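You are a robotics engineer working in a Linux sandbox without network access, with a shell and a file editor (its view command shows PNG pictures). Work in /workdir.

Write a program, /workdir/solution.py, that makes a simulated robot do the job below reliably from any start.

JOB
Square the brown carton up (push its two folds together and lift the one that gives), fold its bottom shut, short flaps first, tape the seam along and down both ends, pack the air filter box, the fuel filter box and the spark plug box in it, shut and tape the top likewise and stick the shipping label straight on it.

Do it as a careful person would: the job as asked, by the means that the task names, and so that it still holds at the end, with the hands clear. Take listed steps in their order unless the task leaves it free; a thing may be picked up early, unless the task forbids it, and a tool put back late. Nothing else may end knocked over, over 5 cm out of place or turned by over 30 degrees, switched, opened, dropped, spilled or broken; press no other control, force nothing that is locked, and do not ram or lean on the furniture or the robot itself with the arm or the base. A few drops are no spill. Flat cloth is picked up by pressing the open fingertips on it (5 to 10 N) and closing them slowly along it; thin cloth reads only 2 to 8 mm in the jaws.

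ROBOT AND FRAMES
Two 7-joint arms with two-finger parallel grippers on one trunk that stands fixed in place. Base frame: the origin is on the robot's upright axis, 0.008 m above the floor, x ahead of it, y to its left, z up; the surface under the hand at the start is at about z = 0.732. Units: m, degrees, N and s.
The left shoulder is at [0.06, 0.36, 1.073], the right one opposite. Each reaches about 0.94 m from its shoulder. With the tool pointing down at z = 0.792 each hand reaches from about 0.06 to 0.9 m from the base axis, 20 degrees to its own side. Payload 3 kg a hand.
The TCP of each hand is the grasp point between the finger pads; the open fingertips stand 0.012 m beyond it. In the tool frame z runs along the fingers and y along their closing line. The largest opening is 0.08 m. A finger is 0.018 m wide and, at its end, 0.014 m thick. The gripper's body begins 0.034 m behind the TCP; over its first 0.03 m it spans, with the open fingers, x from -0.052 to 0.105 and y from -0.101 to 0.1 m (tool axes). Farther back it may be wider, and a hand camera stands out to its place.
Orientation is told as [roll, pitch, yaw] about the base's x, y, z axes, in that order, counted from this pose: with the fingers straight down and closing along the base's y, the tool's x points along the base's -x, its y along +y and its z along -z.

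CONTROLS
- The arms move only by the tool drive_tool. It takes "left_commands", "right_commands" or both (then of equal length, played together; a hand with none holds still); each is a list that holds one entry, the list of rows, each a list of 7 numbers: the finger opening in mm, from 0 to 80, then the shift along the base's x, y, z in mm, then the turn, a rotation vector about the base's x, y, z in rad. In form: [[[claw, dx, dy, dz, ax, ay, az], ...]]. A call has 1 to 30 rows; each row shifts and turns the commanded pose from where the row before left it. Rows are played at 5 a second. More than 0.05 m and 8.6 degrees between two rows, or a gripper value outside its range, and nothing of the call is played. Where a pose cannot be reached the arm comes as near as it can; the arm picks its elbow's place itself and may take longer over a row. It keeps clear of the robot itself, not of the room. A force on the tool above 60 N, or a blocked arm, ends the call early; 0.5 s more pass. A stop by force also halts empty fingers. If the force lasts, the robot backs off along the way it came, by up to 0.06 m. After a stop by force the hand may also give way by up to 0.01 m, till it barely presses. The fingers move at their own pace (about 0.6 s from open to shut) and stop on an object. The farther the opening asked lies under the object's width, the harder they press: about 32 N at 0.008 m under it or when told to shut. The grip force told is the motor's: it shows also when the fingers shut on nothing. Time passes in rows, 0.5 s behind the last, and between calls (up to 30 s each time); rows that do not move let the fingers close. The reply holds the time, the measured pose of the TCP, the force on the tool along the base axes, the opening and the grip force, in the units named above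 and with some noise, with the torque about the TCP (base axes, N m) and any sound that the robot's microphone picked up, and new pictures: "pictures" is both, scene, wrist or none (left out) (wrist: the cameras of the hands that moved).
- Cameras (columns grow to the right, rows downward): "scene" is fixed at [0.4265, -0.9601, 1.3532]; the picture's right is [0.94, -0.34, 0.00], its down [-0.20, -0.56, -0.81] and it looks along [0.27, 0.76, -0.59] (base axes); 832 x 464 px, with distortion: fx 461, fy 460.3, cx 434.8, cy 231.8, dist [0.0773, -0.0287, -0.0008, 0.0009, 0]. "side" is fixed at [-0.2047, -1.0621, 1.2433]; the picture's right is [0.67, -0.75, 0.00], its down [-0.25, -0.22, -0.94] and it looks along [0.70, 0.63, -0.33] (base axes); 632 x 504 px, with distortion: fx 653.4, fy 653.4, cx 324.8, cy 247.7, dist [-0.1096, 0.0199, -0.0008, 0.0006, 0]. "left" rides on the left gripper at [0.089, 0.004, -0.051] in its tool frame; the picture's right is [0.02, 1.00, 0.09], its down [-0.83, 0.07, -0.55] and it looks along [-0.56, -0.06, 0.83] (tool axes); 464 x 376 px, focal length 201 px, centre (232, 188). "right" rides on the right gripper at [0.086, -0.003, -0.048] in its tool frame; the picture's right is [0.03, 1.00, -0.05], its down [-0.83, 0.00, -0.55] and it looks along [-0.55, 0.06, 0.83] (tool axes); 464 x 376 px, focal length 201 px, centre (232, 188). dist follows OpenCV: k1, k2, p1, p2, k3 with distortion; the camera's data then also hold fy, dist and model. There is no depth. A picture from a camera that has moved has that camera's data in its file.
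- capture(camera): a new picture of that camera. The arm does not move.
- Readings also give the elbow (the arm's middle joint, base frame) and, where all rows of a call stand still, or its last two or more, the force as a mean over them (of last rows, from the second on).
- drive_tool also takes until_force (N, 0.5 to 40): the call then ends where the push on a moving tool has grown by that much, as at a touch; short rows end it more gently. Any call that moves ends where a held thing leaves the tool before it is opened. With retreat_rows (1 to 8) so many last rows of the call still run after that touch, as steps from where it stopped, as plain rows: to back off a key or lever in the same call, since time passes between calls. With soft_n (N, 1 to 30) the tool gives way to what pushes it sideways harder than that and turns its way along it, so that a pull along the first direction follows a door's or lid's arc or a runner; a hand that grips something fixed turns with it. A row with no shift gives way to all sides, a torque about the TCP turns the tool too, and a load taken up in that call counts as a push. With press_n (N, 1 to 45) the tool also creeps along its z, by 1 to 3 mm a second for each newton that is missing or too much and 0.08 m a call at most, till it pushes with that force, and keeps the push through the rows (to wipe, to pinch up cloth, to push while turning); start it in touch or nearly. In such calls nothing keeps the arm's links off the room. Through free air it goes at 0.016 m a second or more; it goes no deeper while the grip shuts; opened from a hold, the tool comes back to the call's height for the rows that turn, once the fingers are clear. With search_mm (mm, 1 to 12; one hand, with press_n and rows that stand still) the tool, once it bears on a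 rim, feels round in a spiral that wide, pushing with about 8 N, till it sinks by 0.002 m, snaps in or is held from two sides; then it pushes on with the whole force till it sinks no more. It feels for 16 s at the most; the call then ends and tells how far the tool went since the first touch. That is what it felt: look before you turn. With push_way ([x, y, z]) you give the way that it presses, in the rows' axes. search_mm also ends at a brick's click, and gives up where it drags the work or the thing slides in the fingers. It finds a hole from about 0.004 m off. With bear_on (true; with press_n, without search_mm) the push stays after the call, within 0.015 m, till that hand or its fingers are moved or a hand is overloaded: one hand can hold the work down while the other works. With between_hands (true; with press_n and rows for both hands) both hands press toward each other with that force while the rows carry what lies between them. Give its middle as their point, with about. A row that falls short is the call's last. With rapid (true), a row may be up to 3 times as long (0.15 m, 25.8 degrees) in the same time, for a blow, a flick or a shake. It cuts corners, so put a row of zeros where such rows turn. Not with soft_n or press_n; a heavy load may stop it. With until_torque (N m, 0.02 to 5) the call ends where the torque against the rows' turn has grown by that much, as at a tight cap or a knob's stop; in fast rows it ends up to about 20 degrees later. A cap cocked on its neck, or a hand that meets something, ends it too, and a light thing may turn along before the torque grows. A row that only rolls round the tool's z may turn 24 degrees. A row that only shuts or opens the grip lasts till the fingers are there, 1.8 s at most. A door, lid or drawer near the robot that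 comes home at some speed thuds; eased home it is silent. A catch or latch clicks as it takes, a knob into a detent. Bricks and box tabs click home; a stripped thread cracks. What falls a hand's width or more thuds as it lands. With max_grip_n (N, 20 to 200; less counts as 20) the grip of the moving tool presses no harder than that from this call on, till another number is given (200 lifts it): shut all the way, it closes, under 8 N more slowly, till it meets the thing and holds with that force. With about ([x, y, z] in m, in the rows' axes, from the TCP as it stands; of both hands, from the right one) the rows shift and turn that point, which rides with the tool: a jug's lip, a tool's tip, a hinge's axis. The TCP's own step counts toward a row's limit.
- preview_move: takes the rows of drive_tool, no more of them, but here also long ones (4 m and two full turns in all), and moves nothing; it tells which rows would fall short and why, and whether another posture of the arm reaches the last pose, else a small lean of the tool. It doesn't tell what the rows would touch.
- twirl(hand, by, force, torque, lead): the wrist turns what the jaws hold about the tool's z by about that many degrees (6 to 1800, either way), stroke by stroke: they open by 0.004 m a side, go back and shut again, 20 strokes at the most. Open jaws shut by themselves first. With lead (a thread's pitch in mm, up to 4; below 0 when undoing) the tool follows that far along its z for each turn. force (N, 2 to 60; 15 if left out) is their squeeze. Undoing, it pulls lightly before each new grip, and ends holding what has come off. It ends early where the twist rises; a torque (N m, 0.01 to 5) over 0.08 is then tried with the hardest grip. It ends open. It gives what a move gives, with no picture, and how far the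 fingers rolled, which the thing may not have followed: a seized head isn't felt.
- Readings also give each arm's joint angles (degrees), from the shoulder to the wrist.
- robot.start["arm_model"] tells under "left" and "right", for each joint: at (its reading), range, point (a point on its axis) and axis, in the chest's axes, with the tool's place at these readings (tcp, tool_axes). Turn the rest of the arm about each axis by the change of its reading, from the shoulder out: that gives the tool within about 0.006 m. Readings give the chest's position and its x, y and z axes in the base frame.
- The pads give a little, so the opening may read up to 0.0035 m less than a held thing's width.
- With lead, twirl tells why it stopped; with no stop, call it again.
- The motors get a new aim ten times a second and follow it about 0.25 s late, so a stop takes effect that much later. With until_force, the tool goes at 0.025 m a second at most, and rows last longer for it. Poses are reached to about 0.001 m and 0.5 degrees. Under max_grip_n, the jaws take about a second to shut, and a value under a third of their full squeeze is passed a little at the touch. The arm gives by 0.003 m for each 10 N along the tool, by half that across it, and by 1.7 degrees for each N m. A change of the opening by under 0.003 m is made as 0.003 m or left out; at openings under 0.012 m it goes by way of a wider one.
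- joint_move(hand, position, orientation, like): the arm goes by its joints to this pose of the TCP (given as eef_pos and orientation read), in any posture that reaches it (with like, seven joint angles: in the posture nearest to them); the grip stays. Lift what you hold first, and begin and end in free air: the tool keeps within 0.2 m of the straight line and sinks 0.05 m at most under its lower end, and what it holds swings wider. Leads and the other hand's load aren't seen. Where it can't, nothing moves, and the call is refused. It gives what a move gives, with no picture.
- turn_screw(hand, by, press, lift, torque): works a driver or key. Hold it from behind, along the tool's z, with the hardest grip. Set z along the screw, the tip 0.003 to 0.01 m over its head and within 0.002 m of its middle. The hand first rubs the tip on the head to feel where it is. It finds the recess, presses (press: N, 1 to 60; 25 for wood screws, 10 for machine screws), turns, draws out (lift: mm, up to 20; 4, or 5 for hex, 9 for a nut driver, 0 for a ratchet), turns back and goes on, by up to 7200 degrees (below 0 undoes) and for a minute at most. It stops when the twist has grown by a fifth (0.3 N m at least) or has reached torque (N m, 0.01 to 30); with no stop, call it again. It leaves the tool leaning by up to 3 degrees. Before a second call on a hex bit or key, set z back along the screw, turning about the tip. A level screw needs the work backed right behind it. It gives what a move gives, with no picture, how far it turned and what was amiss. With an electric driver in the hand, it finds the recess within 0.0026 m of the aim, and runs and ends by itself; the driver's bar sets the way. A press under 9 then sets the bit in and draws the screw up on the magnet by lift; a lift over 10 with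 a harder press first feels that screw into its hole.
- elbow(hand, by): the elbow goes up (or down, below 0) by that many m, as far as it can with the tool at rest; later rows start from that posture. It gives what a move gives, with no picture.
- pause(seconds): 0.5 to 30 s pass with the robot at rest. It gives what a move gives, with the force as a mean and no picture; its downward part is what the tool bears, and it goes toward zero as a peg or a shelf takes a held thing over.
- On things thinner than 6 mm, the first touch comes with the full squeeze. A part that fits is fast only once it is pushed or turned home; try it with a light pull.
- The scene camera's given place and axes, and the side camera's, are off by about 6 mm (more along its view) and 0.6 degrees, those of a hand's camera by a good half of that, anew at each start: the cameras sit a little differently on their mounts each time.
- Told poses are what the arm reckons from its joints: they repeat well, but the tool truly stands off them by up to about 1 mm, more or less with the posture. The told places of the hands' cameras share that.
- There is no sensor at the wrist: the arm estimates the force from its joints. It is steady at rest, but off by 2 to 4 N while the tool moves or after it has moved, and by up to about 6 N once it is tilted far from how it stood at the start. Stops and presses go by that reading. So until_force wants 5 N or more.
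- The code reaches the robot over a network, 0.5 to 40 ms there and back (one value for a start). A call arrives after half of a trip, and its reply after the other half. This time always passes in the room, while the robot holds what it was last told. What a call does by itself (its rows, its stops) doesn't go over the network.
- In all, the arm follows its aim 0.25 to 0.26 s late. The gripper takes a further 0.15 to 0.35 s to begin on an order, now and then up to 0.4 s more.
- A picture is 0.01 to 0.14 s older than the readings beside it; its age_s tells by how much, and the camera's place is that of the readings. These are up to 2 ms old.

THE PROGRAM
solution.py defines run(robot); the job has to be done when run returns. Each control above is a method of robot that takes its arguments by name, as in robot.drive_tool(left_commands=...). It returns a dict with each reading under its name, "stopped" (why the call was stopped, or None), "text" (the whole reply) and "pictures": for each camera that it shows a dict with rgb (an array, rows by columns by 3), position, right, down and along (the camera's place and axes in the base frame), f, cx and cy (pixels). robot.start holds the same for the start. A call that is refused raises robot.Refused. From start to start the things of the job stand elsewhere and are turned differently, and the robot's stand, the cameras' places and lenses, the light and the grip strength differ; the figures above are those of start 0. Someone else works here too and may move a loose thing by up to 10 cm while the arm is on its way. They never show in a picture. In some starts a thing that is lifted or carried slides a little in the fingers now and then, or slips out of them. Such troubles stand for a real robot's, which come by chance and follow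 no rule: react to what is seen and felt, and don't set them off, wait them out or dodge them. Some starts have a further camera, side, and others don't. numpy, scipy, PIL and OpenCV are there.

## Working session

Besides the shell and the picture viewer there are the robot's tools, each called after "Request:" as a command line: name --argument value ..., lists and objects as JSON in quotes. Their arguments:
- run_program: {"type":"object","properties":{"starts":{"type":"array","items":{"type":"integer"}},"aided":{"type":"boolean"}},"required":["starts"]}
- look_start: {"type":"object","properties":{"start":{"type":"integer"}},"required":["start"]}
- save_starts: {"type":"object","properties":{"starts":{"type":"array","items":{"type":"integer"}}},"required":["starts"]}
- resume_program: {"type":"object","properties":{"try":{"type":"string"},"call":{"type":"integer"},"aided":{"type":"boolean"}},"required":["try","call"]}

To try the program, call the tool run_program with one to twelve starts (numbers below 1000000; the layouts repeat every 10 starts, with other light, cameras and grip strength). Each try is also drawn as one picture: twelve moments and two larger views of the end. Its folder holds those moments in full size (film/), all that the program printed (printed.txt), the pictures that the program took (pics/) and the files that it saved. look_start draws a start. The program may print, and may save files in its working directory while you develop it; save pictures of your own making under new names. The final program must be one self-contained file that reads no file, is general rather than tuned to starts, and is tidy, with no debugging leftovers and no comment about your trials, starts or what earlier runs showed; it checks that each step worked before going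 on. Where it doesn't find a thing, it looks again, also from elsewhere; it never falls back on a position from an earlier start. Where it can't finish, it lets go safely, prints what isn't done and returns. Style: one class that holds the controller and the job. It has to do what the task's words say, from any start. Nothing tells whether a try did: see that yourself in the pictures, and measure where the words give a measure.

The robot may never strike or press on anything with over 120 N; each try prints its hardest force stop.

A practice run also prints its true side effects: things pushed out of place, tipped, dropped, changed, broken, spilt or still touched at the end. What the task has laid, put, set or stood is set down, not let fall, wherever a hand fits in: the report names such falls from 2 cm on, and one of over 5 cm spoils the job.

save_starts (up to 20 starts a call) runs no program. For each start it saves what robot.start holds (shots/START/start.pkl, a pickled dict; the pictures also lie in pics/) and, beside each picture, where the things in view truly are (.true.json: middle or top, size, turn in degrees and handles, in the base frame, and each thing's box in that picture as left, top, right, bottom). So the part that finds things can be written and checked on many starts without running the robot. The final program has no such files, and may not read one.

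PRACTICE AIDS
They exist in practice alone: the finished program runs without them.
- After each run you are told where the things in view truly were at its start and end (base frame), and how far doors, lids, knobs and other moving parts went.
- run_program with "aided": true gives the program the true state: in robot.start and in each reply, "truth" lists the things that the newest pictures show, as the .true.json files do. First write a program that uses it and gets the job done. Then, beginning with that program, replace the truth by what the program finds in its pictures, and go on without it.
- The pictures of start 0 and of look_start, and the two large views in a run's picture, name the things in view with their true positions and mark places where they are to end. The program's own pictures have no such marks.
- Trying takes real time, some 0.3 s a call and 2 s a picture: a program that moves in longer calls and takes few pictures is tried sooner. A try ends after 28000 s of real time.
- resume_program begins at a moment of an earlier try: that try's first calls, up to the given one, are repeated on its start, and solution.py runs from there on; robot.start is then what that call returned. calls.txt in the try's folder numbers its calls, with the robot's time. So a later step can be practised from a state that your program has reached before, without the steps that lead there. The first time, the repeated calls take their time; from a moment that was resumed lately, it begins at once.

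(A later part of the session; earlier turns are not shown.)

```bash
cd /workdir && cat src/a_base.py src/d_control.py
```

```text
"""Erects a flat carton, tapes its bottom, packs three boxes, tapes its top and labels it."""
import contextlib
import itertools

import cv2
import numpy as np
from scipy import ndimage, optimize
from scipy.spatial.transform import Rotation

X, Y, Z = np.eye(3)
LEVEL = np.array([1.0, 1.0, 0.0])
HANDS = ('left', 'right')
SIDE = {'left': 1, 'right': -1}
OTHER = {'left': 'right', 'right': 'left'}

# The robot. Spheres are (x, y, z, radius) in the frame of the tool or of the forearm.
TOOL_DOWN = np.diag([-1.0, 1.0, -1.0])
SHOULDER = {hand: np.array([0.06, 0.36 * SIDE[hand], 1.073]) for hand in HANDS}
UPPER_ARM, FOREARM, WRIST = np.array([[0.0825, 0, 0.316], [-0.0825, 0, 0.384], [-0.088, 0, 0.207]])
JOINT_LOW, JOINT_HIGH = np.radians([[-164, -99, -164, 26, -164, -33, -209], [164, 99, 164, 174, 164, 179, 119]])
TIP, TIP_HALF, TIP_THICK = 0.0117, 0.0087, 0.0125
HAND_SPHERES = np.array(
    [(0.002, y, z, 0.027) for y in (-0.078, -0.04, 0, 0.04, 0.078) for z in (-0.062, -0.095)]
    + [(-0.034, 0, -0.065, 0.024), (0.094, 0, -0.066, 0.02), (0.055, 0, -0.088, 0.012), (0, -0.055, -0.135, 0.03),
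       (0, 0, -0.14, 0.046), (0, 0, -0.19, 0.048), (0, 0, -0.24, 0.05)])
FOREARM_SPHERES = np.array([(0, 0, 0, 0.056), (0, 0.085, 0, 0.05), (0, 0.085, -0.08, 0.04),
                            (0, 0.05, -0.17, 0.05), (0, 0, -0.25, 0.06), (0.08, 0, -0.38, 0.08)])

# The carton: inside length and width, flap depth, card thickness, and creases from the middle.
LENGTH, WIDTH, FLAP, CARD = 0.22, 0.15, 0.075, 0.0034
LONG_CREASE, SHORT_CREASE = 0.0505, 0.047
END_WALL, SIDE_WALL = (LENGTH + CARD) / 2, (WIDTH + CARD) / 2
LID = LONG_CREASE + CARD / 2
ON_FLAPS, ON_SIDE, ON_END = LONG_CREASE + FLAP, WIDTH / 2 + CARD, LENGTH / 2 + CARD
TAPE_END, QUARTER_TURN = 0.044, 70

# The tape gun as it lies: from the table under the handle's middle, x toward the head and z up.
GUN_HEIGHT, ROLLER_RADIUS = 0.029, 0.012
GUN_ROLL, GUN_ROLLER = np.array([[0.1305, 0.0285, GUN_HEIGHT], [0.2342, -0.0328, GUN_HEIGHT]])

GOODS = {'spark plug box': np.array([0.085, 0.028, 0.028]),
         'air filter box': np.array([0.11, 0.055, 0.04]),
         'fuel filter box': np.array([0.07, 0.042, 0.04])}
THINGS = ('carton', 'gun', 'feeder', 'board', *GOODS)
STANCES = {'gun': (0, 1), 'spark plug box': (0, 2), 'air filter box': (0, 1, 2), 'fuel filter box': (0, 2)}
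LABEL, FEEDER, LABEL_OVERHANG = np.array([0.114, 0.076, 0.0]), np.array([0.118, 0.12, 0.075]), 0.026


# ---------------------------------------------------------------- geometry
# A pose is (position, axes), a waypoint (position, axes, opening in mm), a box (middle, axes, half sizes).

def unit(v):
    return np.asarray(v, float) / np.linalg.norm(v, axis=-1, keepdims=True)


def cos(degrees):
    return np.cos(np.radians(degrees))


def sin(degrees):
    return np.sin(np.radians(degrees))


def turn(axis, degrees):
    return Rotation.from_rotvec(unit(axis) * np.radians(degrees)).as_matrix()


def rotvec(axes):
    return Rotation.from_matrix(axes).as_rotvec()


def heading(v):
    return np.degrees(np.arctan2(v[1], v[0]))


def wrap(degrees, about=0.0, period=360.0):
    return (degrees - about + period / 2) % period - period / 2 + about


def aim(z, x):
    """Axes with the given z, and with x as near to the given one as can be."""
    z = unit(z)
    x = unit(x - z * (x @ z))
    return np.column_stack([x, np.cross(z, x), z])


def within(frame, thing):
    """A pose, waypoint or box that is told in a frame, told outside of it."""
    return (frame[0] + frame[1] @ thing[0], frame[1] @ thing[1], *thing[2:])


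def inverse(pose):
    return -pose[1].T @ pose[0], pose[1].T


def placed(frame, paths):
    return {hand: [within(frame, point) for point in path] for hand, path in paths.items()}


def blend(a, b, share):
    swing = Rotation.from_rotvec(rotvec(b[1] @ a[1].T) * share).as_matrix()
    return (a[0] + (b[0] - a[0]) * share, swing @ a[1], *b[2:])


def apart(a, b):
    """How far two poses differ, a turn counted by the way that it gives at a hand's length."""
    return np.hypot(np.linalg.norm(a[0] - b[0]), 0.1 * np.linalg.norm(rotvec(a[1] @ b[1].T)))


def shifted(point, by):
    return (point[0] + by, *point[1:])


def opened(point, opening):
    return point[0], point[1], opening


def filled(box, radius=0.012):
    """Spheres that stand for a box."""
    middle, axes, half = box
    inner = np.maximum(np.asarray(half) - radius, 0)
    grid = np.array(list(itertools.product(*[np.linspace(-h, h, int(np.ceil(h / 0.02)) + 1) for h in inner])))
    return np.column_stack([middle + grid @ axes.T, np.full(len(grid), radius * 1.2)])


def placed_spheres(frame, spheres):
    return np.column_stack([frame[0] + spheres[:, :3] @ frame[1].T, spheres[:, 3]])


def clearance(spheres, boxes):
    """The least distance between the spheres and the boxes."""
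    least = 1.0
    for middle, axes, half in boxes:
        over = np.abs((spheres[..., :3] - middle) @ axes) - half
        distance = np.linalg.norm(np.maximum(over, 0), axis=-1) + np.minimum(over.max(-1), 0)
        least = min(least, (distance - spheres[..., 3]).min())
    return least


def separation(spheres, others):
    """The least distance from each set of spheres to some other spheres."""
    spheres = spheres[..., None, :]
    return (np.linalg.norm(spheres[..., :3] - others[:, :3], axis=-1) - spheres[..., 3] - others[:, 3]).min((-1, -2))


# ---------------------------------------------------------------- kinematics

def joint_turn(angle, about):
    i, j = (about + 1) % 3, (about + 2) % 3
    axes = np.zeros(np.shape(angle) + (3, 3))
    axes[..., about, about] = 1
    axes[..., i, i] = axes[..., j, j] = np.cos(angle)
    axes[..., j, i] = np.sin(angle)
    axes[..., i, j] = -axes[..., j, i]
    return axes


def arm_frames(hand, joints):
    """The poses of the forearm, at the wrist, and of the tool."""
    q = np.moveaxis(joints * np.array([-SIDE[hand], 1] * 4)[:7], -1, 0)
    upper = joint_turn(q[0], 2) @ joint_turn(q[1], 1) @ joint_turn(q[2], 2)
    lower = upper @ joint_turn(q[3], 1)
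    wrist = SHOULDER[hand] + upper @ UPPER_ARM + lower @ FOREARM
    forearm = lower @ joint_turn(q[4], 2)
    bent = forearm @ joint_turn(q[5], 1)
    return (wrist, forearm), (wrist + bent @ WRIST, bent @ joint_turn(q[6], 2))


def arm_spheres(hand, joints, opening=80, load=()):
    """Spheres that stand for the forearm, the hand and its load, for each row of joints."""
    fingers = [(0, side * (opening / 2000 + y), z, r) for side in (-1, 1)
               for y, z, r in ((0.006, 0.002, 0.0095), (0.015, -0.022, 0.013))]
    parts = []
    for (place, axes), spheres in zip(arm_frames(hand, joints), (FOREARM_SPHERES, np.array([*HAND_SPHERES, *load, *fingers]))):
        middles = place[:, None] + spheres[:, :3] @ axes.transpose(0, 2, 1)
        parts.append(np.dstack([middles, np.broadcast_to(spheres[:, 3], middles.shape[:2])]))
    return np.concatenate(parts, axis=1)


def postures(hand, path, count=110):
    """For each pose, postures that are sampled along the last joint, and their strain (infinite if void)."""
    sense = -SIDE[hand]
    place = np.array([point[0] for point in path]) - SHOULDER[hand]
    q7 = np.tile(np.linspace(JOINT_LOW[6], JOINT_HIGH[6], count), 2)
    bent = np.array([point[1] for point in path])[:, None] @ joint_turn(-sense * q7, 2)
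    reach = np.einsum('pnij,pi->pnj', bent, place) - WRIST
    a, b = np.linalg.norm(UPPER_ARM), np.linalg.norm(FOREARM)
    cos4 = ((reach ** 2).sum(-1) - a * a - b * b) / (2 * a * b)
    q4 = np.arccos(UPPER_ARM @ FOREARM / a / b) + np.arccos(np.clip(cos4, -1, 1))
    arm = joint_turn(-q4, 1) @ UPPER_ARM + FOREARM
    sin5 = -reach[..., 1] / arm[..., 0]
    q5 = np.arcsin(np.clip(sin5, -1, 1))
    q5[:, count:] = np.pi - q5[:, count:]
    q6 = np.arctan2(arm[..., 0] * np.cos(q5), arm[..., 2]) - np.arctan2(reach[..., 0], reach[..., 2])
    upper = bent @ joint_turn(-q6, 1) @ joint_turn(-q5, 2) @ joint_turn(-q4, 1)
    flip = np.where(upper[..., 0, 2] - upper[..., 2, 0] >= 0, 1, -1)
    joints = np.stack([sense * np.arctan2(flip * upper[..., 1, 2], flip * upper[..., 0, 2]),
                       flip * np.arccos(np.clip(upper[..., 2, 2], -1, 1)),
                       sense * np.arctan2(flip * upper[..., 2, 1], -flip * upper[..., 2, 0]),
                       q4, sense * q5, q6, np.broadcast_to(q7, q6.shape)], -1)
    joints = wrap(joints, (JOINT_LOW + JOINT_HIGH) / 2, 2 * np.pi)
    margin = np.degrees(np.minimum(joints - JOINT_LOW, JOINT_HIGH - joints))
    strain = (np.maximum(1 - margin / 25, 0) ** 2).sum(-1) + 0.3 * upper[..., 2, 1] ** 2 + 0.02 * joints[..., 2] ** 2
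    strain += 4 * np.maximum(0.2 - upper[..., 2, 2], 0)
    return joints, np.where((np.abs(cos4) < 1) & (np.abs(sin5) < 1) & (margin.min(-1) > 2), strain, np.inf)


def easiest(hand, path, count=110):
    """The easiest posture for each pose by itself, and its strain."""
    joints, strain = postures(hand, path, count)
    best = (np.arange(len(path)), strain.argmin(1))
    return joints[best], strain[best]


def first_posture(hand, path, now, other_arm, inertia=0.01):
    """The posture at the first pose that keeps off the other arm and from which the rest of the path follows easily."""
    joints, strain = postures(hand, path, 220)
    layers = [(q[np.isfinite(s)], s[np.isfinite(s)]) for q, s in zip(joints, strain)]
    if not len(layers[0][0]):
        raise RuntimeError(f'a place is out of reach of the {hand} hand')
    later, cost = None, 0
    for q, s in reversed([layer for layer in layers if len(layer[0])]):
        cost = s if later is None else s + (cost + 0.3 * ((q[:, None] - later) ** 2).sum(-1)).min(1)
        later = q
    near = np.maximum(0.12 - separation(arm_spheres(hand, later)[:, :len(FOREARM_SPHERES)], other_arm), 0)
    return later[np.argmin(cost + (near / 0.1) ** 2 + inertia * ((later - now) ** 2).sum(-1))]


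class CartonPacker:
    """The controller and the job. A step that fails raises RuntimeError."""

    def __init__(self, robot):
        self.robot = robot
        self.reading = robot.start
        self.heard = ''
        self.aimed = {hand: (*self.pose(hand), 80) for hand in HANDS}
        self.mount = {hand: within(inverse(self.pose(hand)), camera_pose(robot.start['pictures'][hand])) for hand in HANDS}
        self.camera_error = {hand: np.zeros(6) for hand in HANDS}
        self.balance = {}
        self.held = {}
        self.table = 0.74
        self.table_edges = []
        self.frames, self.boxes, self.homes = {}, {}, {}
        self.forms = {'carton': [2], 'gun': [], 'feeder': [], 'label': [], 'board': [], **{name: [1, 0] for name in GOODS}}
        self.stances = dict.fromkeys(self.forms, 0)
        self.middle = 0
        self.flaws = []
        self.squaring_place = self.work_place = self.gun_rest = self.swept = None

    # ------------------------------------------------------------ readings

    def call(self, control, **arguments):
        try:
            reply = getattr(self.robot, control)(**arguments)
        except self.robot.Refused as refusal:
            raise RuntimeError(f'{control} was refused: {refusal}') from None
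        if 'left_eef_pos' in reply:
            self.reading = reply
        self.heard += ' '.join(line for line in reply['text'].splitlines() if 'heard' in line)
        return reply

    def pose(self, hand):
        turned = Rotation.from_euler('xyz', self.reading[hand + '_orientation'], degrees=True)
        return np.array(self.reading[hand + '_eef_pos']), turned.as_matrix() @ TOOL_DOWN

    def joints(self, hand):
        return np.radians(self.reading[hand + '_joint angles'])

    def force(self, hand):
        return np.array(self.reading[hand + '_ft_force'])

    def torque(self, hand):
        return np.array(self.reading[hand + '_ft_torque'])

    def gap(self, hand):
        return self.reading[hand + '_finger_gap']

    # ------------------------------------------------------------ motion

    def move(self, paths, step=0.04, swing=8.0, hold=0, slack=0.014, **options):
        """Takes the hands through their waypoints together. Returns whether a guard stopped them."""
        rows = {hand: [] for hand in paths}
        aimed = dict(self.aimed)
        for i in range(max(map(len, paths.values()))):
            goals = {hand: path[min(i, len(path) - 1)] for hand, path in paths.items()}
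            legs = {hand: (goal[0] - aimed[hand][0], rotvec(goal[1] @ aimed[hand][1].T)) for hand, goal in goals.items()}
            count = int(np.ceil(max(max(np.linalg.norm(shift) / step, np.degrees(np.linalg.norm(spin)) / swing, 1)
                                    for shift, spin in legs.values()) - 1e-6))
            for hand, (shift, spin) in legs.items():
                aimed[hand] = (*goals[hand], aimed[hand][2])[:3]
                rows[hand] += [np.r_[aimed[hand][2], shift * 1000 / count, spin / count].tolist()] * count
        for hand in paths:
            rows[hand] += [[float(aimed[hand][2])] + [0.0] * 6] * hold
        self.aimed = aimed
        for first in range(0, len(rows[hand]), 30):
            reply = self.call('drive_tool', **{h + '_commands': [rows[h][first:first + 30]] for h in paths}, **options)
            why = reply['stopped']
            for hand in HANDS:
                if why or hand + ' hand out of reach' in reply['text']:
                    self.aimed = {**self.aimed, hand: (*self.pose(hand), aimed[hand][2])}
            if why and 'left the tool' in why:
                self.lose_load()
                raise RuntimeError('it slipped out of the fingers')
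            if why and 'until_force' in options and 'limit' not in why:
                return True
            if why:
                raise RuntimeError(why.split(' (the readings')[0])
        for hand in paths:
            if apart(self.aimed[hand], aimed[hand]) > slack:
                raise RuntimeError(f'the {hand} hand fell short of its aim')
        return False

    def lose_load(self):
        """What was held is taken to lie under the hand until it is found again."""
        for hand, (name, grip) in self.held.items():
            self.note(name, self.resting(name, place_of(within(self.pose(hand), inverse(grip)))))
        self.held = {}

    def nudge(self, hand, by, **options):
        return self.move({hand: [shifted(self.aimed[hand], by)]}, **options)

    def grip(self, hand, opening, force=200):
        self.move({hand: [opened(self.aimed[hand], opening)]}, hold=2, max_grip_n=force)

    def obstacles(self, *left_out):
        return [box for name, boxes in self.boxes.items() if name not in left_out for box in boxes]

    def arm(self, hand, joints):
        """The spheres of an arm with what it holds, for each row of joints."""
        load = ()
        if hand in self.held:
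            name, grip = self.held[hand]
            load = np.vstack([filled(within(inverse(grip), box)) for box in self.model(name, self.forms[name])[2]])
        return arm_spheres(hand, joints, self.aimed[hand][2], load)

    def raised(self, hand, pose, level):
        """The pose lifted to a level, and drawn toward the shoulder as far as reach asks."""
        if level <= pose[0][2]:
            return pose
        lifted = shifted(pose, (level - pose[0][2]) * Z)
        choices = [shifted(lifted, unit((SHOULDER[hand] - pose[0]) * LEVEL) * d) for d in np.arange(0, 0.13, 0.01)]
        return choices[np.argmax(np.isfinite(easiest(hand, choices)[1]))]

    def route(self, hand, path):
        """The lowest way to the start of a path that is clear, or else the clearest, and its distance from the other arm."""
        now, other = self.joints(hand), self.arm(OTHER[hand], self.joints(OTHER[hand])[None])[0]
        obstacles = self.obstacles(*[name for name, _ in self.held.values()])

        def way(leave, arrive):
            up, over = self.raised(hand, self.aimed[hand], leave), self.raised(hand, path[0], arrive)
            begin = now if leave <= self.aimed[hand][0][2] else first_posture(hand, [up], now, other, 10)
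            joints = np.linspace(begin, first_posture(hand, [over] + path, now, other), 25)
            spheres, (places, axes) = self.arm(hand, joints), arm_frames(hand, joints)[1]
            if hand in self.held:
                sag = (np.linspace(up[0], over[0], 25) - places) * Z
                places, spheres[..., :3] = places + sag, spheres[..., :3] + sag[:, None]
            distance = separation(np.vstack([*spheres, spheres[-1] + np.r_[path[0][0] - over[0], 0]]), other)
            room = min(clearance(spheres, obstacles), (spheres[..., 2] - spheres[..., 3]).min() - self.table + 0.01)
            return min(room, 0.025) + min(distance, 0.025), distance, up, list(zip(places, axes))[3:-1:3] + [over], joints[-1]

        levels, ways = self.table + np.r_[0, np.arange(0.12, 0.5, 0.04)], []
        for level in levels:
            ways.append(way(level, level))
            if ways[-1][0] == 0.05:
                break
        top = np.argmax([merit for merit, *_ in ways])
        lower = (way(*ends) for low in levels[:top] for ends in ((levels[top], low), (low, levels[top])) if hand in self.held)
        return next((choice for choice in lower if choice[0] >= ways[top][0]), ways[top])[1:]

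    def travel(self, hand, path, beside=False):
        """Goes through free air to the start of a path. The other arm makes way, unless it is at work."""
        path = [(*path[i], self.aimed[hand][2])[:3] for i in np.unique(np.linspace(0, len(path) - 1, 5).astype(int))]
        distance, up, across, posture = self.route(hand, path)
        for aside in () if beside or OTHER[hand] in self.held else (0.42, 0.7):
            if distance < 0.05:
                self.retire(OTHER[hand], aside)
                distance, up, across, posture = self.route(hand, path)
        if up[0][2] > self.aimed[hand][0][2] + 0.001:
            self.move({hand: [up]}, slack=0.06)
        if hand in self.held or apart(up, across[-1]) < 0.05 or not self.swing_to(hand, across[-1], posture):
            if distance < 0:
                raise RuntimeError('the arms are in each other\'s way')
            self.move({hand: across if apart(up, across[-1]) > 0.05 else across[-1:]}, step=0.025)
        if apart(self.aimed[hand], path[0]) > 0.0001 or self.aimed[hand][2] != path[0][2]:
            self.move({hand: [path[0]]})

    def swing_to(self, hand, pose, posture):
        angles = Rotation.from_matrix(pose[1] @ TOOL_DOWN).as_euler('xyz', degrees=True)
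        try:
            reply = self.call('joint_move', hand=hand, position=pose[0].tolist(), orientation=angles.tolist(),
                              like=np.degrees(posture).tolist())
        except RuntimeError:
            return False
        self.aimed[hand] = opened(self.pose(hand) if reply['stopped'] else pose, self.aimed[hand][2])
        if reply['stopped']:
            raise RuntimeError(reply['stopped'])
        return True

    def travel_both(self, paths):
        self.travel('left', paths['left'])
        self.travel('right', paths['right'], beside=True)
        self.confirm_carton()

    def retire(self, hand, aside=0.42):
        self.travel(hand, [(np.array([0.45, aside * SIDE[hand], 1.04]), TOOL_DOWN, 80)], beside=True)
```

```bash
cd /workdir && ls runs | tail -32; for r in 066 067 068 069 070 072 073 074 075; do for d in runs/${r}_*; do echo "== $d"; wc -c $d/log.txt; done; done
```

```text
053_start16
054_start16
055_start16
056_start16
057_start16
058_start16
059_start16
060_start16
061_start16
062_start16
063_start16
064_start20
064_start21
064_start23
064_start25
065_start20
066_start20
067_start20
068_start21
069_start21
070_start20
070_start30
070_start40
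071_start25
072_start20
073_start20
074_start23
075_start23
076_start30
076_start31
076_start32
077_start23
== runs/066_start20
204 runs/066_start20/log.txt
== runs/067_start20
938 runs/067_start20/log.txt
== runs/068_start21
1540 runs/068_start21/log.txt
== runs/069_start21
372 runs/069_start21/log.txt
== runs/070_start20
240 runs/070_start20/log.txt
== runs/070_start30
237 runs/070_start30/log.txt
== runs/070_start40
237 runs/070_start40/log.txt
== runs/072_start20
628 runs/072_start20/log.txt
== runs/073_start20
756 runs/073_start20/log.txt
== runs/074_start23
1662 runs/074_start23/log.txt
== runs/075_start23
1837 runs/075_start23/log.txt
```

```bash
cd /workdir && cat src/g_handling.py src/f_planning.py
```

```text
    # ------------------------------------------------------------ handling

    def touch(self, hand, way, force=6):
        """Moves on till the tool meets something, and returns where it stands then."""
        if not self.nudge(hand, way, step=0.003, until_force=force):
            raise RuntimeError(f'the {hand} hand felt nothing')
        self.nudge(hand, 0.001 * unit(way), hold=1)
        return self.pose(hand)[0]

    def take(self, name, bias):
        """Grips a thing and lifts it; a bias adds to the cost of each way to take it. Returns the hand."""
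        for _ in range(5):
            grips = self.grips(name)
            costs = self.grip_costs(grips, self.frames[name], self.obstacles(name)) + [bias(*grip) for grip in grips]
            if not np.isfinite(costs.min()):
                raise RuntimeError(f'the {name} is out of reach')
            hand, grip, _ = grips[costs.argmin()]
            planned = within(self.frames[name], grip)
            self.travel(hand, [opened(self.raised(hand, planned, planned[0][2] + 0.09), 80), planned])
            self.find(name, [self.picture(hand)])
            grip = self.grips(name)[costs.argmin()][1]
            goal = within(self.frames[name], grip)
            if apart(goal, planned) < 0.025 and apart(goal, self.aimed[hand]) < 0.16:
                break
        self.move({hand: [shifted(goal, 0.03 * Z)]})
        if self.move({hand: [goal]}, until_force=10):
            raise RuntimeError(f'the fingers met something over the {name}')
        width = 2 * self.model(name, self.forms[name])[1][0][2][1]
        self.grip(hand, 0, 200 if name == 'gun' else 20)
        if not 0.6 * width < self.gap(hand) < width + 0.022:
            raise RuntimeError(f'the fingers missed the {name}')
        self.held[hand] = name, settled(grip)
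        self.homes.setdefault(name, self.frames[name])
        self.nudge(hand, 0.025 * Z, step=0.01)
        return hand

    def put(self, hand, frame):
        """Sets what a hand holds down on the table, and looks where it has come to lie."""
        name, grip = self.held[hand]
        goal = opened(within(frame, self.release(name, hand, grip, frame)[1]), 0)
        self.travel(hand, [shifted(goal, 0.03 * Z), goal])
        self.move({hand: [shifted(goal, -0.001 * Z)]}, step=0.004, until_force=8)
        self.let_go(hand, 80 if self.stances[name] else grip[2])
        self.note(name, frame)
        away = shifted(self.aimed[hand], 0.015 * Z - 0.025 * goal[1][:, 2])
        self.move({hand: [away, opened(self.raised(hand, away, goal[0][2] + 0.09), 80)]}, hold=1)
        self.find(name, [self.picture(hand)])

    def let_go(self, hand, opening):
        """A box that has given way in the grip springs back by half."""
        name, _ = self.held.pop(hand)
        if name in GOODS and not self.stances[name]:
            scale, dent = self.forms[name]
            self.forms[name] = np.array([scale, max(dent, (GOODS[name][1] * scale - self.gap(hand) - 0.002) / 2)])
        self.grip(hand, opening)

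    def relocate(self, name, frame):
        self.put(self.take(name, lambda hand, grip, _: self.release(name, hand, grip, frame)[0]), frame)

    def park(self, name):
        """Sees to it that a thing lies flat, out of the way and handy."""
        self.find(name)
        for _ in range(4):
            awkward = self.awkwardness(name, self.frames[name])
            better = self.parking_place(name) if awkward > 0.8 else self.frames[name]
            if not self.stances[name] and self.awkwardness(name, better) > awkward - 0.4:
                return
            self.relocate(name, better)

    def back_off(self):
        """Draws the hands back and up. A box or the gun is put back, or else lowered till it rests on something."""
        for hand in HANDS:
            with contextlib.suppress(RuntimeError):
                if self.aimed[hand][2] == 0 and hand not in self.held:
                    self.grip(hand, min(1000 * self.gap(hand) + 20, 80))
                self.nudge(hand, 0.02 * Z - 0.04 * self.aimed[hand][1][:, 2], step=0.015)
        for hand in [hand for hand, (name, _) in self.held.items() if name != 'label']:
            with contextlib.suppress(RuntimeError):
                self.put(hand, self.frames[self.held[hand][0]])
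            if hand in self.held:
                with contextlib.suppress(RuntimeError):
                    self.nudge(hand, (self.table - self.aimed[hand][0][2]) * Z, until_force=7)
            if hand in self.held:
                self.let_go(hand, 70)

    def attempt(self, step, *arguments, tries=4):
        """Each step begins by looking, so one that fails is begun again."""
        for left in reversed(range(tries)):
            try:
                return step(*arguments)
            except RuntimeError as trouble:
                print(f'{step.__name__}: {trouble}')
                self.back_off()
                if not left:
                    raise RuntimeError(trouble) from None

    # ------------------------------------------------------------ planning

    def burden(self, frame, paths, room, footing):
        """How hard some work is at a place, and the spheres that it sweeps there."""
        swept, strain = [placed_spheres(frame, room)], 0
        for hand, path in placed(frame, paths).items():
            joints, strains = easiest(hand, path, 40)
            strain = max(strain, min(strains.max(), 10 + np.isinf(strains).sum()))
            swept.append(arm_spheres(hand, joints[np.isfinite(strains)]).reshape(-1, 4))
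        swept = np.vstack(swept)
        tight = max(0.03 - clearance(swept, self.obstacles('carton', *GOODS)), 0)
        overhang = max(0.005 - self.inset(corners(within(frame, footing))).min(), 0)
        return strain + (tight / 0.02) ** 2 + (overhang / 0.025) ** 2, swept

    def best_place_for(self, work, places, reluctance):
        """The place that suits some work best: the best of the given ones, and then of those next to it."""
        def cost(place):
            return self.burden(level_frame(*place, self.table), *work)[0] + reluctance(place)

        best = min(places, key=cost)
        for steps in ((0.015, 0.025, 5), (0.007, 0.012, 2.5)):
            best = min((np.add(best, np.multiply(steps, way)) for way in itertools.product((0, -1, 1), repeat=3)), key=cost)
        return level_frame(*best, self.table)

    def choose_places(self):
        """Where the carton is squared up and where it is closed: within reach of both arms and clear of all that stays."""
        squaring, closing = squaring_work(), closing_work()
        now, flat = self.frames['carton'], filled(FLAT_CARTON, 0.006)
        fixed = self.obstacles('carton', *GOODS)
        room = min(clearance(placed_spheres(now, flat), fixed), 0.015)

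        def slide(place):
            return np.vstack([placed_spheres(blend(now, level_frame(*place, self.table), share), flat) for share in (0.2, 0.5, 1)])

        def sliding(place):
            far = np.linalg.norm((np.array(place) - place_of(now)) / (0.5, 0.5, 60))
            return far + 0.3 * (far > 0.001) + (max(room - clearance(slide(place), fixed), 0) / 0.006) ** 2

        self.work_place = self.best_place_for(closing, itertools.product((0.62, 0.65, 0.68), np.arange(-0.25, 0.16, 0.05), (-20, -10)),
                                              lambda place: (place[1] + 0.08) ** 2 * 8 + ((place[2] + 14) / 25) ** 2)
        places = itertools.product((0.64, 0.68, 0.72), np.arange(-0.2, 0.21, 0.05), (-105, -93, -81, -69))
        self.squaring_place = self.best_place_for(squaring, [place_of(now), *places], sliding)
        self.swept = np.vstack([self.burden(self.work_place, *closing)[1], self.burden(self.squaring_place, *squaring)[1],
                                slide(place_of(self.squaring_place))])
        self.swept = self.swept[self.swept[:, 2] - self.swept[:, 3] < self.table + 0.09]

    def grips(self, name):
        """The ways to take a thing, as (hand, waypoint in its frame, reluctance); those without reluctance suit its use."""
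        tilts = (0, -15, 15, -24, 24, -32, 32)
        middle, _, half = self.model(name, self.forms[name])[1][0]
        if name == 'gun':
            return [('right', shifted(gun_grip(lean, tilt), (middle[2] - GUN_HEIGHT) * Z), abs(lean - 8) / 100 + abs(tilt) / 40)
                    for lean in (8, -15, 30) for tilt in tilts]
        variants = [(27, tilt, 0) for tilt in tilts] + [(lean, 0, 0) for lean in (0, 45)]
        variants += [(45, tilt, skew) for tilt in tilts[:5] for skew in (-25, 25)]
        return [(hand, box_grip(2 * half, way, lean, tilt, skew), abs(lean - 27) / 200 + abs(tilt) / 40 + abs(skew) / 40)
                for hand in HANDS for way in (1, -1) for lean, tilt, skew in variants]

    def grip_costs(self, grips, frame, obstacles):
        """How hard each grip is for a thing that lies at a place."""
        costs = []
        for hand, grip, reluctance in grips:
            point = within(frame, grip)
            joints, strain = easiest(hand, [point, shifted(point, 0.05 * Z)], 60)
            spheres = arm_spheres(hand, joints, grip[2])
            room = min(clearance(spheres, obstacles), (spheres[:, :-4, 2] - spheres[:, :-4, 3]).min() - self.table)
            costs.append(strain.max() + reluctance + (max(0.01 - room, 0) / 0.01) ** 2)
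        return np.array(costs)

    def release(self, name, hand, grip, frame):
        """How hard it is to set a thing down at a place, and the tool's pose there. What doesn't lie flat is tipped over."""
        body = np.vstack([corners(box) for box in self.model(name, self.forms[name])[2]]) - grip[0]
        tilts = (0, -15, 15, -24, 24) if not self.stances[name] else (-38,) if name == 'gun' else (-44, 44)
        grips = [(hand, shifted(settled(grip, tilt), -(grip[0][2] + (body @ turn(X, tilt)[2]).min()) * Z), abs(tilt) / 20) for tilt in tilts]
        costs = self.grip_costs(grips, frame, self.obstacles(name))
        return costs.min(), grips[costs.argmin()][1]

    def free_places(self, near, radius):
        """Places on the table that are free so far around, the nearest first."""
        places = GRID[::6, ::6].reshape(-1, 3) + self.table * Z
        places = places[(self.inset(places) > radius) & (places[:, 0] < 0.9)]
        return (place for place in places[np.argsort(np.linalg.norm(places - near, axis=1))]
                if clearance(np.r_[place, radius], self.obstacles()) > 0)

    def awkwardness(self, name, frame):
        """How badly a place suits a thing that has to stay out of the way and be taken later."""
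        boxes = [within(frame, box) for box in self.model(name, self.forms[name])[2]]
        inside = self.inset(np.vstack([corners(box) for box in boxes])).min()
        cost = (max(0.02 - min(clearance(self.swept, boxes), inside + 0.01), 0) / 0.012) ** 2
        if cost > 4:
            return cost
        later = [within(self.work_place, box) for box in standing_carton(LID, 90, (-55, 0, -55, 0))]
        proper = [grip for grip in self.grips(name) if not grip[2]]
        return cost + min(self.grip_costs(proper, frame, self.obstacles(name, 'carton') + later).min(), 4)

    def parking_place(self, name):
        """A good place for a thing that it can be carried to from where it lies."""
        grips, others, now = self.grips(name), self.obstacles(name), self.frames[name]
        here = self.grip_costs(grips, now, others)
        usable = np.argsort(here)[:8]
        own = np.vstack([filled(box) for box in self.model(name, self.forms[name])[2]])
        best = np.inf, now
        for place in self.free_places(now[0], 0.0 if name == 'gun' else 0.04):
            far = 2 * np.linalg.norm(place - now[0])
            if far + here.min() > best[0]:
                break
            for yaw in np.arange(-90, 91, 30):
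                frame = place, turn(Z, yaw) @ now[1]
                cost = far + abs(yaw) / 600 + (max(0.03 - clearance(placed_spheres(frame, own), others), 0) / 0.012) ** 2
                cost += self.awkwardness(name, frame) if cost < min(best[0], 4) else np.inf
                if cost + here.min() < min(best[0], 6):
                    there = self.grip_costs([(grips[i][0], settled(grips[i][1]), 0) for i in usable], frame, others)
                    best = min(best, (cost + np.maximum(here[usable], there).min(), frame), key=lambda choice: choice[0])
        return best[1]
```

```bash
cd /workdir && for r in 066_start20 067_start20 068_start21 069_start21 072_start20 073_start20 074_start23 075_start23; do echo "== $r"; cat runs/$r/log.txt; echo; done
```

```text
== 066_start20
73.0>73.8/0.0  | 58.0>57.8/0.1  | 54.0>54.1/0.1  | 53.0>53.0/0.4  | 52.5>53.0/0.0  | 52.0>52.0/0.4  | 51.6>52.0/0.2  | 51.2>51.0/0.5  | 50.8>50.3/0.1  | 50.4>50.0/0.0  | 50.0>50.0/0.1  | 50.0>50.0/0.0  | 
== 067_start20
73.0>73.8/0.0  | 58.0>57.8/0.1  | 54.0>54.1/0.1  | 50.0>50.7/2.9  | 50.0>50.7/2.7  | [([0.628, -0.12, 0.776], 0)]
pause 0.0507 2.8
[([0.628, -0.12, 0.776], 0)]
50.0>50.7/2.2  | 49.5>42.8/10.7 heard: crack stopped in row 4 (left hand): the held thing left the tool; the commanded pose is now the measured one | 49.0>48.6/0.0  | 48.5>48.6/0.0  | 48.0>47.6/0.2  | 48.0>47.6/0.1  | [([0.628, -0.12, 0.751], 0)]
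pause 0.0476 0.1
[([0.628, -0.12, 0.751], 0)]
48.0>47.6/0.0  | 47.0>46.6/0.2  | 47.0>46.6/0.1  | [([0.628, -0.12, 0.751], 0)]
47.0>46.6/0.1  | 46.0>45.6/0.1  | 46.0>45.6/0.1  | [([0.628, -0.12, 0.751], 0)]
46.0>45.6/0.1  | 45.0>44.5/0.1  | 45.0>44.5/0.0  | [([0.628, -0.12, 0.751], 0)]
45.0>44.5/0.0  | 44.0>43.9/1.0  | 44.0>43.9/1.0  | [([0.627, -0.12, 0.775], 0)]
44.0>43.9/1.2  | 70.0>69.7/0.1  | 70.0>69.7/0.0  | 70.0>69.7/0.1  | 47.0>46.9/0.1  | 47.0>46.9/0.0  | [([0.628, -0.12, 0.751], 0)]
47.0>46.9/0.1  | 70.0>69.7/0.1  | 
== 068_start21
(50.3, 16.4)

free 20 4: -0.3 -0.5 1.4 -0.4 1.4 1.2 1.1 0.9 -0.1 -0.2 1.5 1.3 
box: 51.6>51.1/0.7 51.4>51.1/0.1 51.2>51.1/0.1 51.0>51.1/0.0 50.8>51.1/0.1 50.6>50.7/2.9 50.4>50.3/14.0 50.2>48.8/49.1 50.0>49.9/1.2 49.8>49.9/0.1 49.6>49.9/0.0 49.4>49.9/4.5 49.2>49.9/5.5 49.0>48.8/0.1 48.8>49.1/2.6 48.6>49.1/5.1 
free 20 12: 0.1 -0.1 -0.2 -0.4 0.6 0.4 0.3 0.1 -0.1 -0.2 -0.4 -0.6 
box: 51.6>50.7/0.0 51.4>50.7/0.1 51.2>52.6/0.1 51.0>51.1/0.0 50.8>50.3/0.2 50.6>52.3/0.0 50.4>49.5/0.4 50.2>49.5/0.0 50.0>51.5/0.0 49.8>49.1/3.6 49.6>49.5/0.1 49.4>49.1/3.3 49.2>49.1/4.4 49.0>49.1/5.6 48.8>49.1/6.2 48.6>50.3/0.1 
free 200 4: 0.1 -0.1 -0.2 -0.4 0.6 0.4 0.3 0.1 -0.1 -0.2 0.4 0.2 
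box: 51.6>51.1/0.0 51.4>51.1/0.0 51.2>51.1/0.1 51.0>51.1/0.1 50.8>51.1/0.0 50.6>50.3/0.0 50.4>50.3/0.1 50.2>50.3/0.0 50.0>50.3/0.0 49.8>50.3/0.2 49.6>49.5/1.6 49.4>49.5/0.6 49.2>49.5/0.2 49.0>48.0/50.8 48.8>48.8/14.6 48.6>48.0/52.6 
free 200 12: -0.3 -0.5 0.6 0.4 0.2 0.0 -0.1 -0.3 0.3 0.2 -0.0 -0.2 
box: 51.6>51.9/0.1 51.4>51.9/0.0 51.2>50.7/0.0 51.0>50.7/0.1 50.8>50.7/0.0 50.6>50.7/0.1 50.4>50.7/0.0 50.2>49.9/0.0 50.0>49.9/0.1 49.8>49.9/0.1 49.6>49.9/0.0 49.4>49.9/0.1 49.2>49.1/1.0 49.0>49.1/0.2 48.8>49.1/0.1 48.6>48.8/4.5 
same: 57.7 57.7 57.7 57.7 57.7 57.7 57.7 57.7 57.7 57.7 57.7 57.7 
small: 69.7>69.8 69.4>69.8 69.1>69.8 68.8>69.8 68.5>69.8 68.2>69.8 67.9>69.8 67.6>67.1 67.3>67.1 67.0>67.1 66.7>67.1 66.4>67.1 66.1>67.1 65.8>67.1 65.5>67.1 65.2>67.1 64.9>67.1 64.6>64.0 64.3>64.0 64.0>64.0 63.7>64.0 63.4>64.0 63.1>64.0 62.8>64.0 62.5>64.0 62.2>64.0 
== 069_start21

 20: 50.3/16 50.3/16 50.3/17 50.3/17 50.3/17 65.5/0 
 24: 50.3/22 50.3/22 50.3/23 50.3/22 50.3/23 65.1/0 
 28: 49.9/29 49.9/29 49.9/29 49.9/28 49.9/28 65.1/0 
 33: 49.9/29 49.9/29 49.9/28 49.9/29 49.9/29 65.1/0 
 40: 49.9/35 49.9/35 49.9/35 49.9/36 49.9/35 64.7/0 
 50: 49.5/46 49.5/46 49.5/46 49.5/46 49.5/46 64.7/0 
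 200: 46.8/56 46.8/57 46.8/57 46.8/57 46.8/56 64.7/0 
== 072_start20
 73.8/0.1 t63.3 [0.6282, -0.1197, 0.7947] [0.0, 0.0, 72.3] []
 59.8/0.2 t64.3 [0.6277, -0.12, 0.7649] [0.0, 0.0, 71.8] ["left joints allow a turn about the tool's z of: [340.0, -20.0]"]
[([0.63, -0.12, 0.751], [0.103, 0.051, 0.037], 0)]
twirl 56.1/0.0 t76.4 [0.6273, -0.1201, 0.7656] [0.1, -0.2, 18.6] ['heard: crack', 'fingers rolled: -8.0', 'strokes: 1']
[([0.631, -0.119, 0.751], [0.103, 0.051, 0.037], 0)]
 56.1/0.1 t77.9 [0.6273, -0.1201, 0.7656] [0.1, -0.2, 18.6] []
twirl 38.4/0.1 t84.1 [0.6272, -0.1202, 0.7656] [0.0, -0.2, 10.6] ['fingers rolled: 8.0', 'strokes: 1']
[([0.631, -0.12, 0.751], [0.103, 0.051, 0.037], 0)]

== 073_start20

51.5+3 43.2/13.6 t69.3 heard: crack |  67.7/0.2 t71.0 | 
47.4+5 37.7/15.9 t73.7 |  67.3/0.1 t75.0 | 
44.6+7 33.7/17.1 t78.0 |  67.3/0.1 t79.3 | 
42.6+9 30.3/16.5 t82.8 |  67.3/0.0 t84.1 | 
40.9+12 27.9/19.2 t88.1 |  67.7/0.0 t89.6 | 
39.7+16 26.2/17.6 t93.0 |  67.7/0.0 t94.4 | 
38.9+22 25.2/19.7 t97.8 |  68.0/0.0 t99.3 | 
38.4+27 24.1/19.8 t103.9 |  67.7/0.2 t105.8 | 
26.2+3 25.8/16.1 t114.1 |  42.5/0.3 t115.4 | 
26.0+5 23.5/18.8 t118.2 heard: crack |  41.8/0.0 t120.0 | 
24.9+7 22.4/17.3 t122.8 |  42.5/0.0 t124.1 | 
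24.3+9 22.1/17.8 t126.7 |  42.2/0.1 t128.0 | 
24.1+12 21.8/18.7 t130.7 |  41.8/0.1 t132.0 | 
24.0+16 21.8/19.1 t134.4 |  42.8/0.0 t135.7 | 
24.0+22 21.8/19.7 t138.4 |  42.5/0.1 t139.7 | 
24.0+27 21.4/19.0 t142.7 |  42.2/0.0 t144.0 | 
== 074_start23
STEP 17 taping the top (call 404, t 987, cpu 1)
  [409] gun v[407, 409] [0.98] [ 0.694 -0.54   9.283] [] true at [ 0.1  0.  28.5] yaw -0.3
  [411] gun v[411] [0.95] [ 0.696 -0.539  9.161] [] true at [-2.5 -0.7 28.5] yaw -0.2
  [421] carton v[419, 421] [0.88] [  0.678  -0.11  -16.48 ] [92.2 54.5 89.8 54.6 90. ] true th 87.5 at [ 0.2  0.3 51.7] yaw 0.1 tilt 0.1 flaps [53, 89, 53, 94]
  [423] grip v[423] [0.89, 0.9, 0.89] [ 2.5  0.  -0.7] 0.1
[135. -50.] [134.9  -0.4 -50.9] [-1.4 -1.3 -3.9] 
[130. -50.] [130.   -0.5 -50.9] [-1.2 -0.5 -4.5] 
[127. -50.] [127.   -1.  -51.8] [-1.5 -0.9 -3.4] 
[124. -50.] [124.6  -0.8 -51.4] [-1.5 -0.5 -3. ] 
[121. -50.] [124.6  -0.9 -52.3] [ 0.6 -0.5 -2.9] 
[118. -50.] [124.7  -0.7 -51.7] [ 2.7 -0.7 -3.7] heard: rip
[116. -50.] [124.5  -0.7 -52.1] [ 4.2 -0.2 -3.1] 
[116. -47.] [124.4  -1.  -50.6] [ 3.9 -0.8 -4.3] 
[116. -44.] [124.5  -1.1 -47.5] [ 3.4 -1.5 -5.6] 
[116. -41.] [124.3  -1.5 -43.8] [ 3.  -0.7 -5.1] 
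[116. -38.] [124.6  -1.9 -40.9] [ 3.7 -0.9 -5.2] 
[116. -35.] [124.5  -1.2 -38.2] [ 3.9 -1.  -5.7] heard: rip
[116. -32.] [124.5  -1.2 -35.1] [ 3.4 -0.8 -5.2] 
[116. -29.] [124.5  -1.7 -32.3] [ 3.6 -1.2 -5.4] 
[116. -26.] [124.6  -1.2 -29.5] [ 3.  -1.4 -5. ] 
[116. -23.] [124.6  -1.4 -26.7] [ 3.9 -1.1 -5.6] 
[116. -20.] [124.2  -1.3 -23.1] [ 4.1 -0.1 -5.5] 
[116. -17.] [124.3  -1.2 -20.5] [ 4.1  0.1 -5.7] 
[116. -14.] [124.2  -1.6 -17. ] [ 4.3 -0.4 -5. ] heard: rip
[116. -11.] [124.3  -1.3 -13.8] [ 3.5  0.1 -5.3] 
[116.  -8.] [124.3  -1.3 -11.1] [ 3.2 -0.2 -6.2] 
[116.  -5.] [124.1  -0.9  -8.3] [ 3.4 -0.1 -5.9] 
   [450] peek  true th 87.5 at [-1.9 -0.4 51.7] yaw 0.5 tilt 0.0 flaps [90, 90, 90, 92]

== 075_start23
STEP 17 taping the top (call 404, t 987, cpu 0)
  [409] gun v[407, 409] [0.98] [ 0.694 -0.54   9.283] [] true at [ 0.1  0.  28.5] yaw -0.3
  [411] gun v[411] [0.95] [ 0.696 -0.539  9.161] [] true at [-2.5 -0.7 28.5] yaw -0.2
  [421] carton v[419, 421] [0.88] [  0.678  -0.11  -16.48 ] [92.2 54.5 89.8 54.6 90. ] true th 87.5 at [ 0.2  0.3 51.7] yaw 0.1 tilt 0.1 flaps [53, 89, 53, 94]
  [423] grip v[423] [0.89, 0.9, 0.89] [ 2.5  0.  -0.7] 0.1
[116. -50.] [124.8  -1.7 -52.9] [ 3.6 -0.2 -3.9] heard: rip, snap, rip
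[114. -50.] [124.5  -1.4 -53. ] [ 4.6 -0.3 -3.9] 
   [430] drive_tool F22  ['heard: snap, rip']
[114. -45.] [124.5  -1.8 -47.3] [ 3.3 -1.  -4.6] heard: snap, rip
[114. -40.] [124.6  -2.2 -42.6] [ 3.3 -0.7 -5.7] 
[114. -35.] [124.4  -1.5 -37.8] [ 3.6 -0.2 -5.9] heard: rip
[114. -20.] [124.4  -1.7 -21.9] [ 3.2 -1.4 -5. ] 
[114. -22.] [124.5  -1.8 -24.2] [ 3.4 -0.3 -3.1] 
[114. -24.] [124.2  -1.5 -25.4] [ 2.9 -0.8 -2.5] 
[114. -27.] [124.2  -1.1 -29.1] [ 3.9 -0.6 -3. ] 
[114. -30.] [124.2  -1.7 -32. ] [ 4.  -1.1 -1.7] 
[114. -35.] [124.3  -1.7 -37.3] [ 4.3 -0.8 -2.7] 
[114. -40.] [124.1  -1.6 -42.1] [ 4.5 -1.  -2.7] heard: rip
[114. -50.] [124.1  -1.4 -52.2] [ 4.3 -0.6 -1.5] 
   [441] drive_tool F21  ['heard: snap, rip']
[114. -60.] [124.4  -1.8 -61.8] [ 3.4 -1.5 -1.5] heard: snap, rip
[114. -55.] [124.2  -2.  -57.5] [ 4.3 -1.2 -3.9] 
[114. -50.] [124.2  -1.8 -53.1] [ 4.  -0.7 -5.2] 
   [444] drive_tool F22  ['heard: snap, rip']
[114. -40.] [124.1  -2.2 -42.6] [ 3.7 -1.6 -5.2] heard: snap, rip
[114. -20.] [123.9  -1.4 -22.6] [ 3.9 -2.5 -5.6] 
[122. -20.] [123.9  -0.6 -21.8] [-1.3 -2.5 -4.5] 
[126. -20.] [125.   -0.6 -21.8] [-3.1 -1.5 -4.2] 
[130. -20.] [129.6  -0.2 -21.1] [-2.3 -1.9 -4.2] 
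[135. -20.] [134.4  -0.5 -21.2] [-2.9 -1.3 -5.3] 
[145. -20.] [144.3  -0.5 -21.5] [-2.9 -1.4 -4.9] 
   [451] peek  
```

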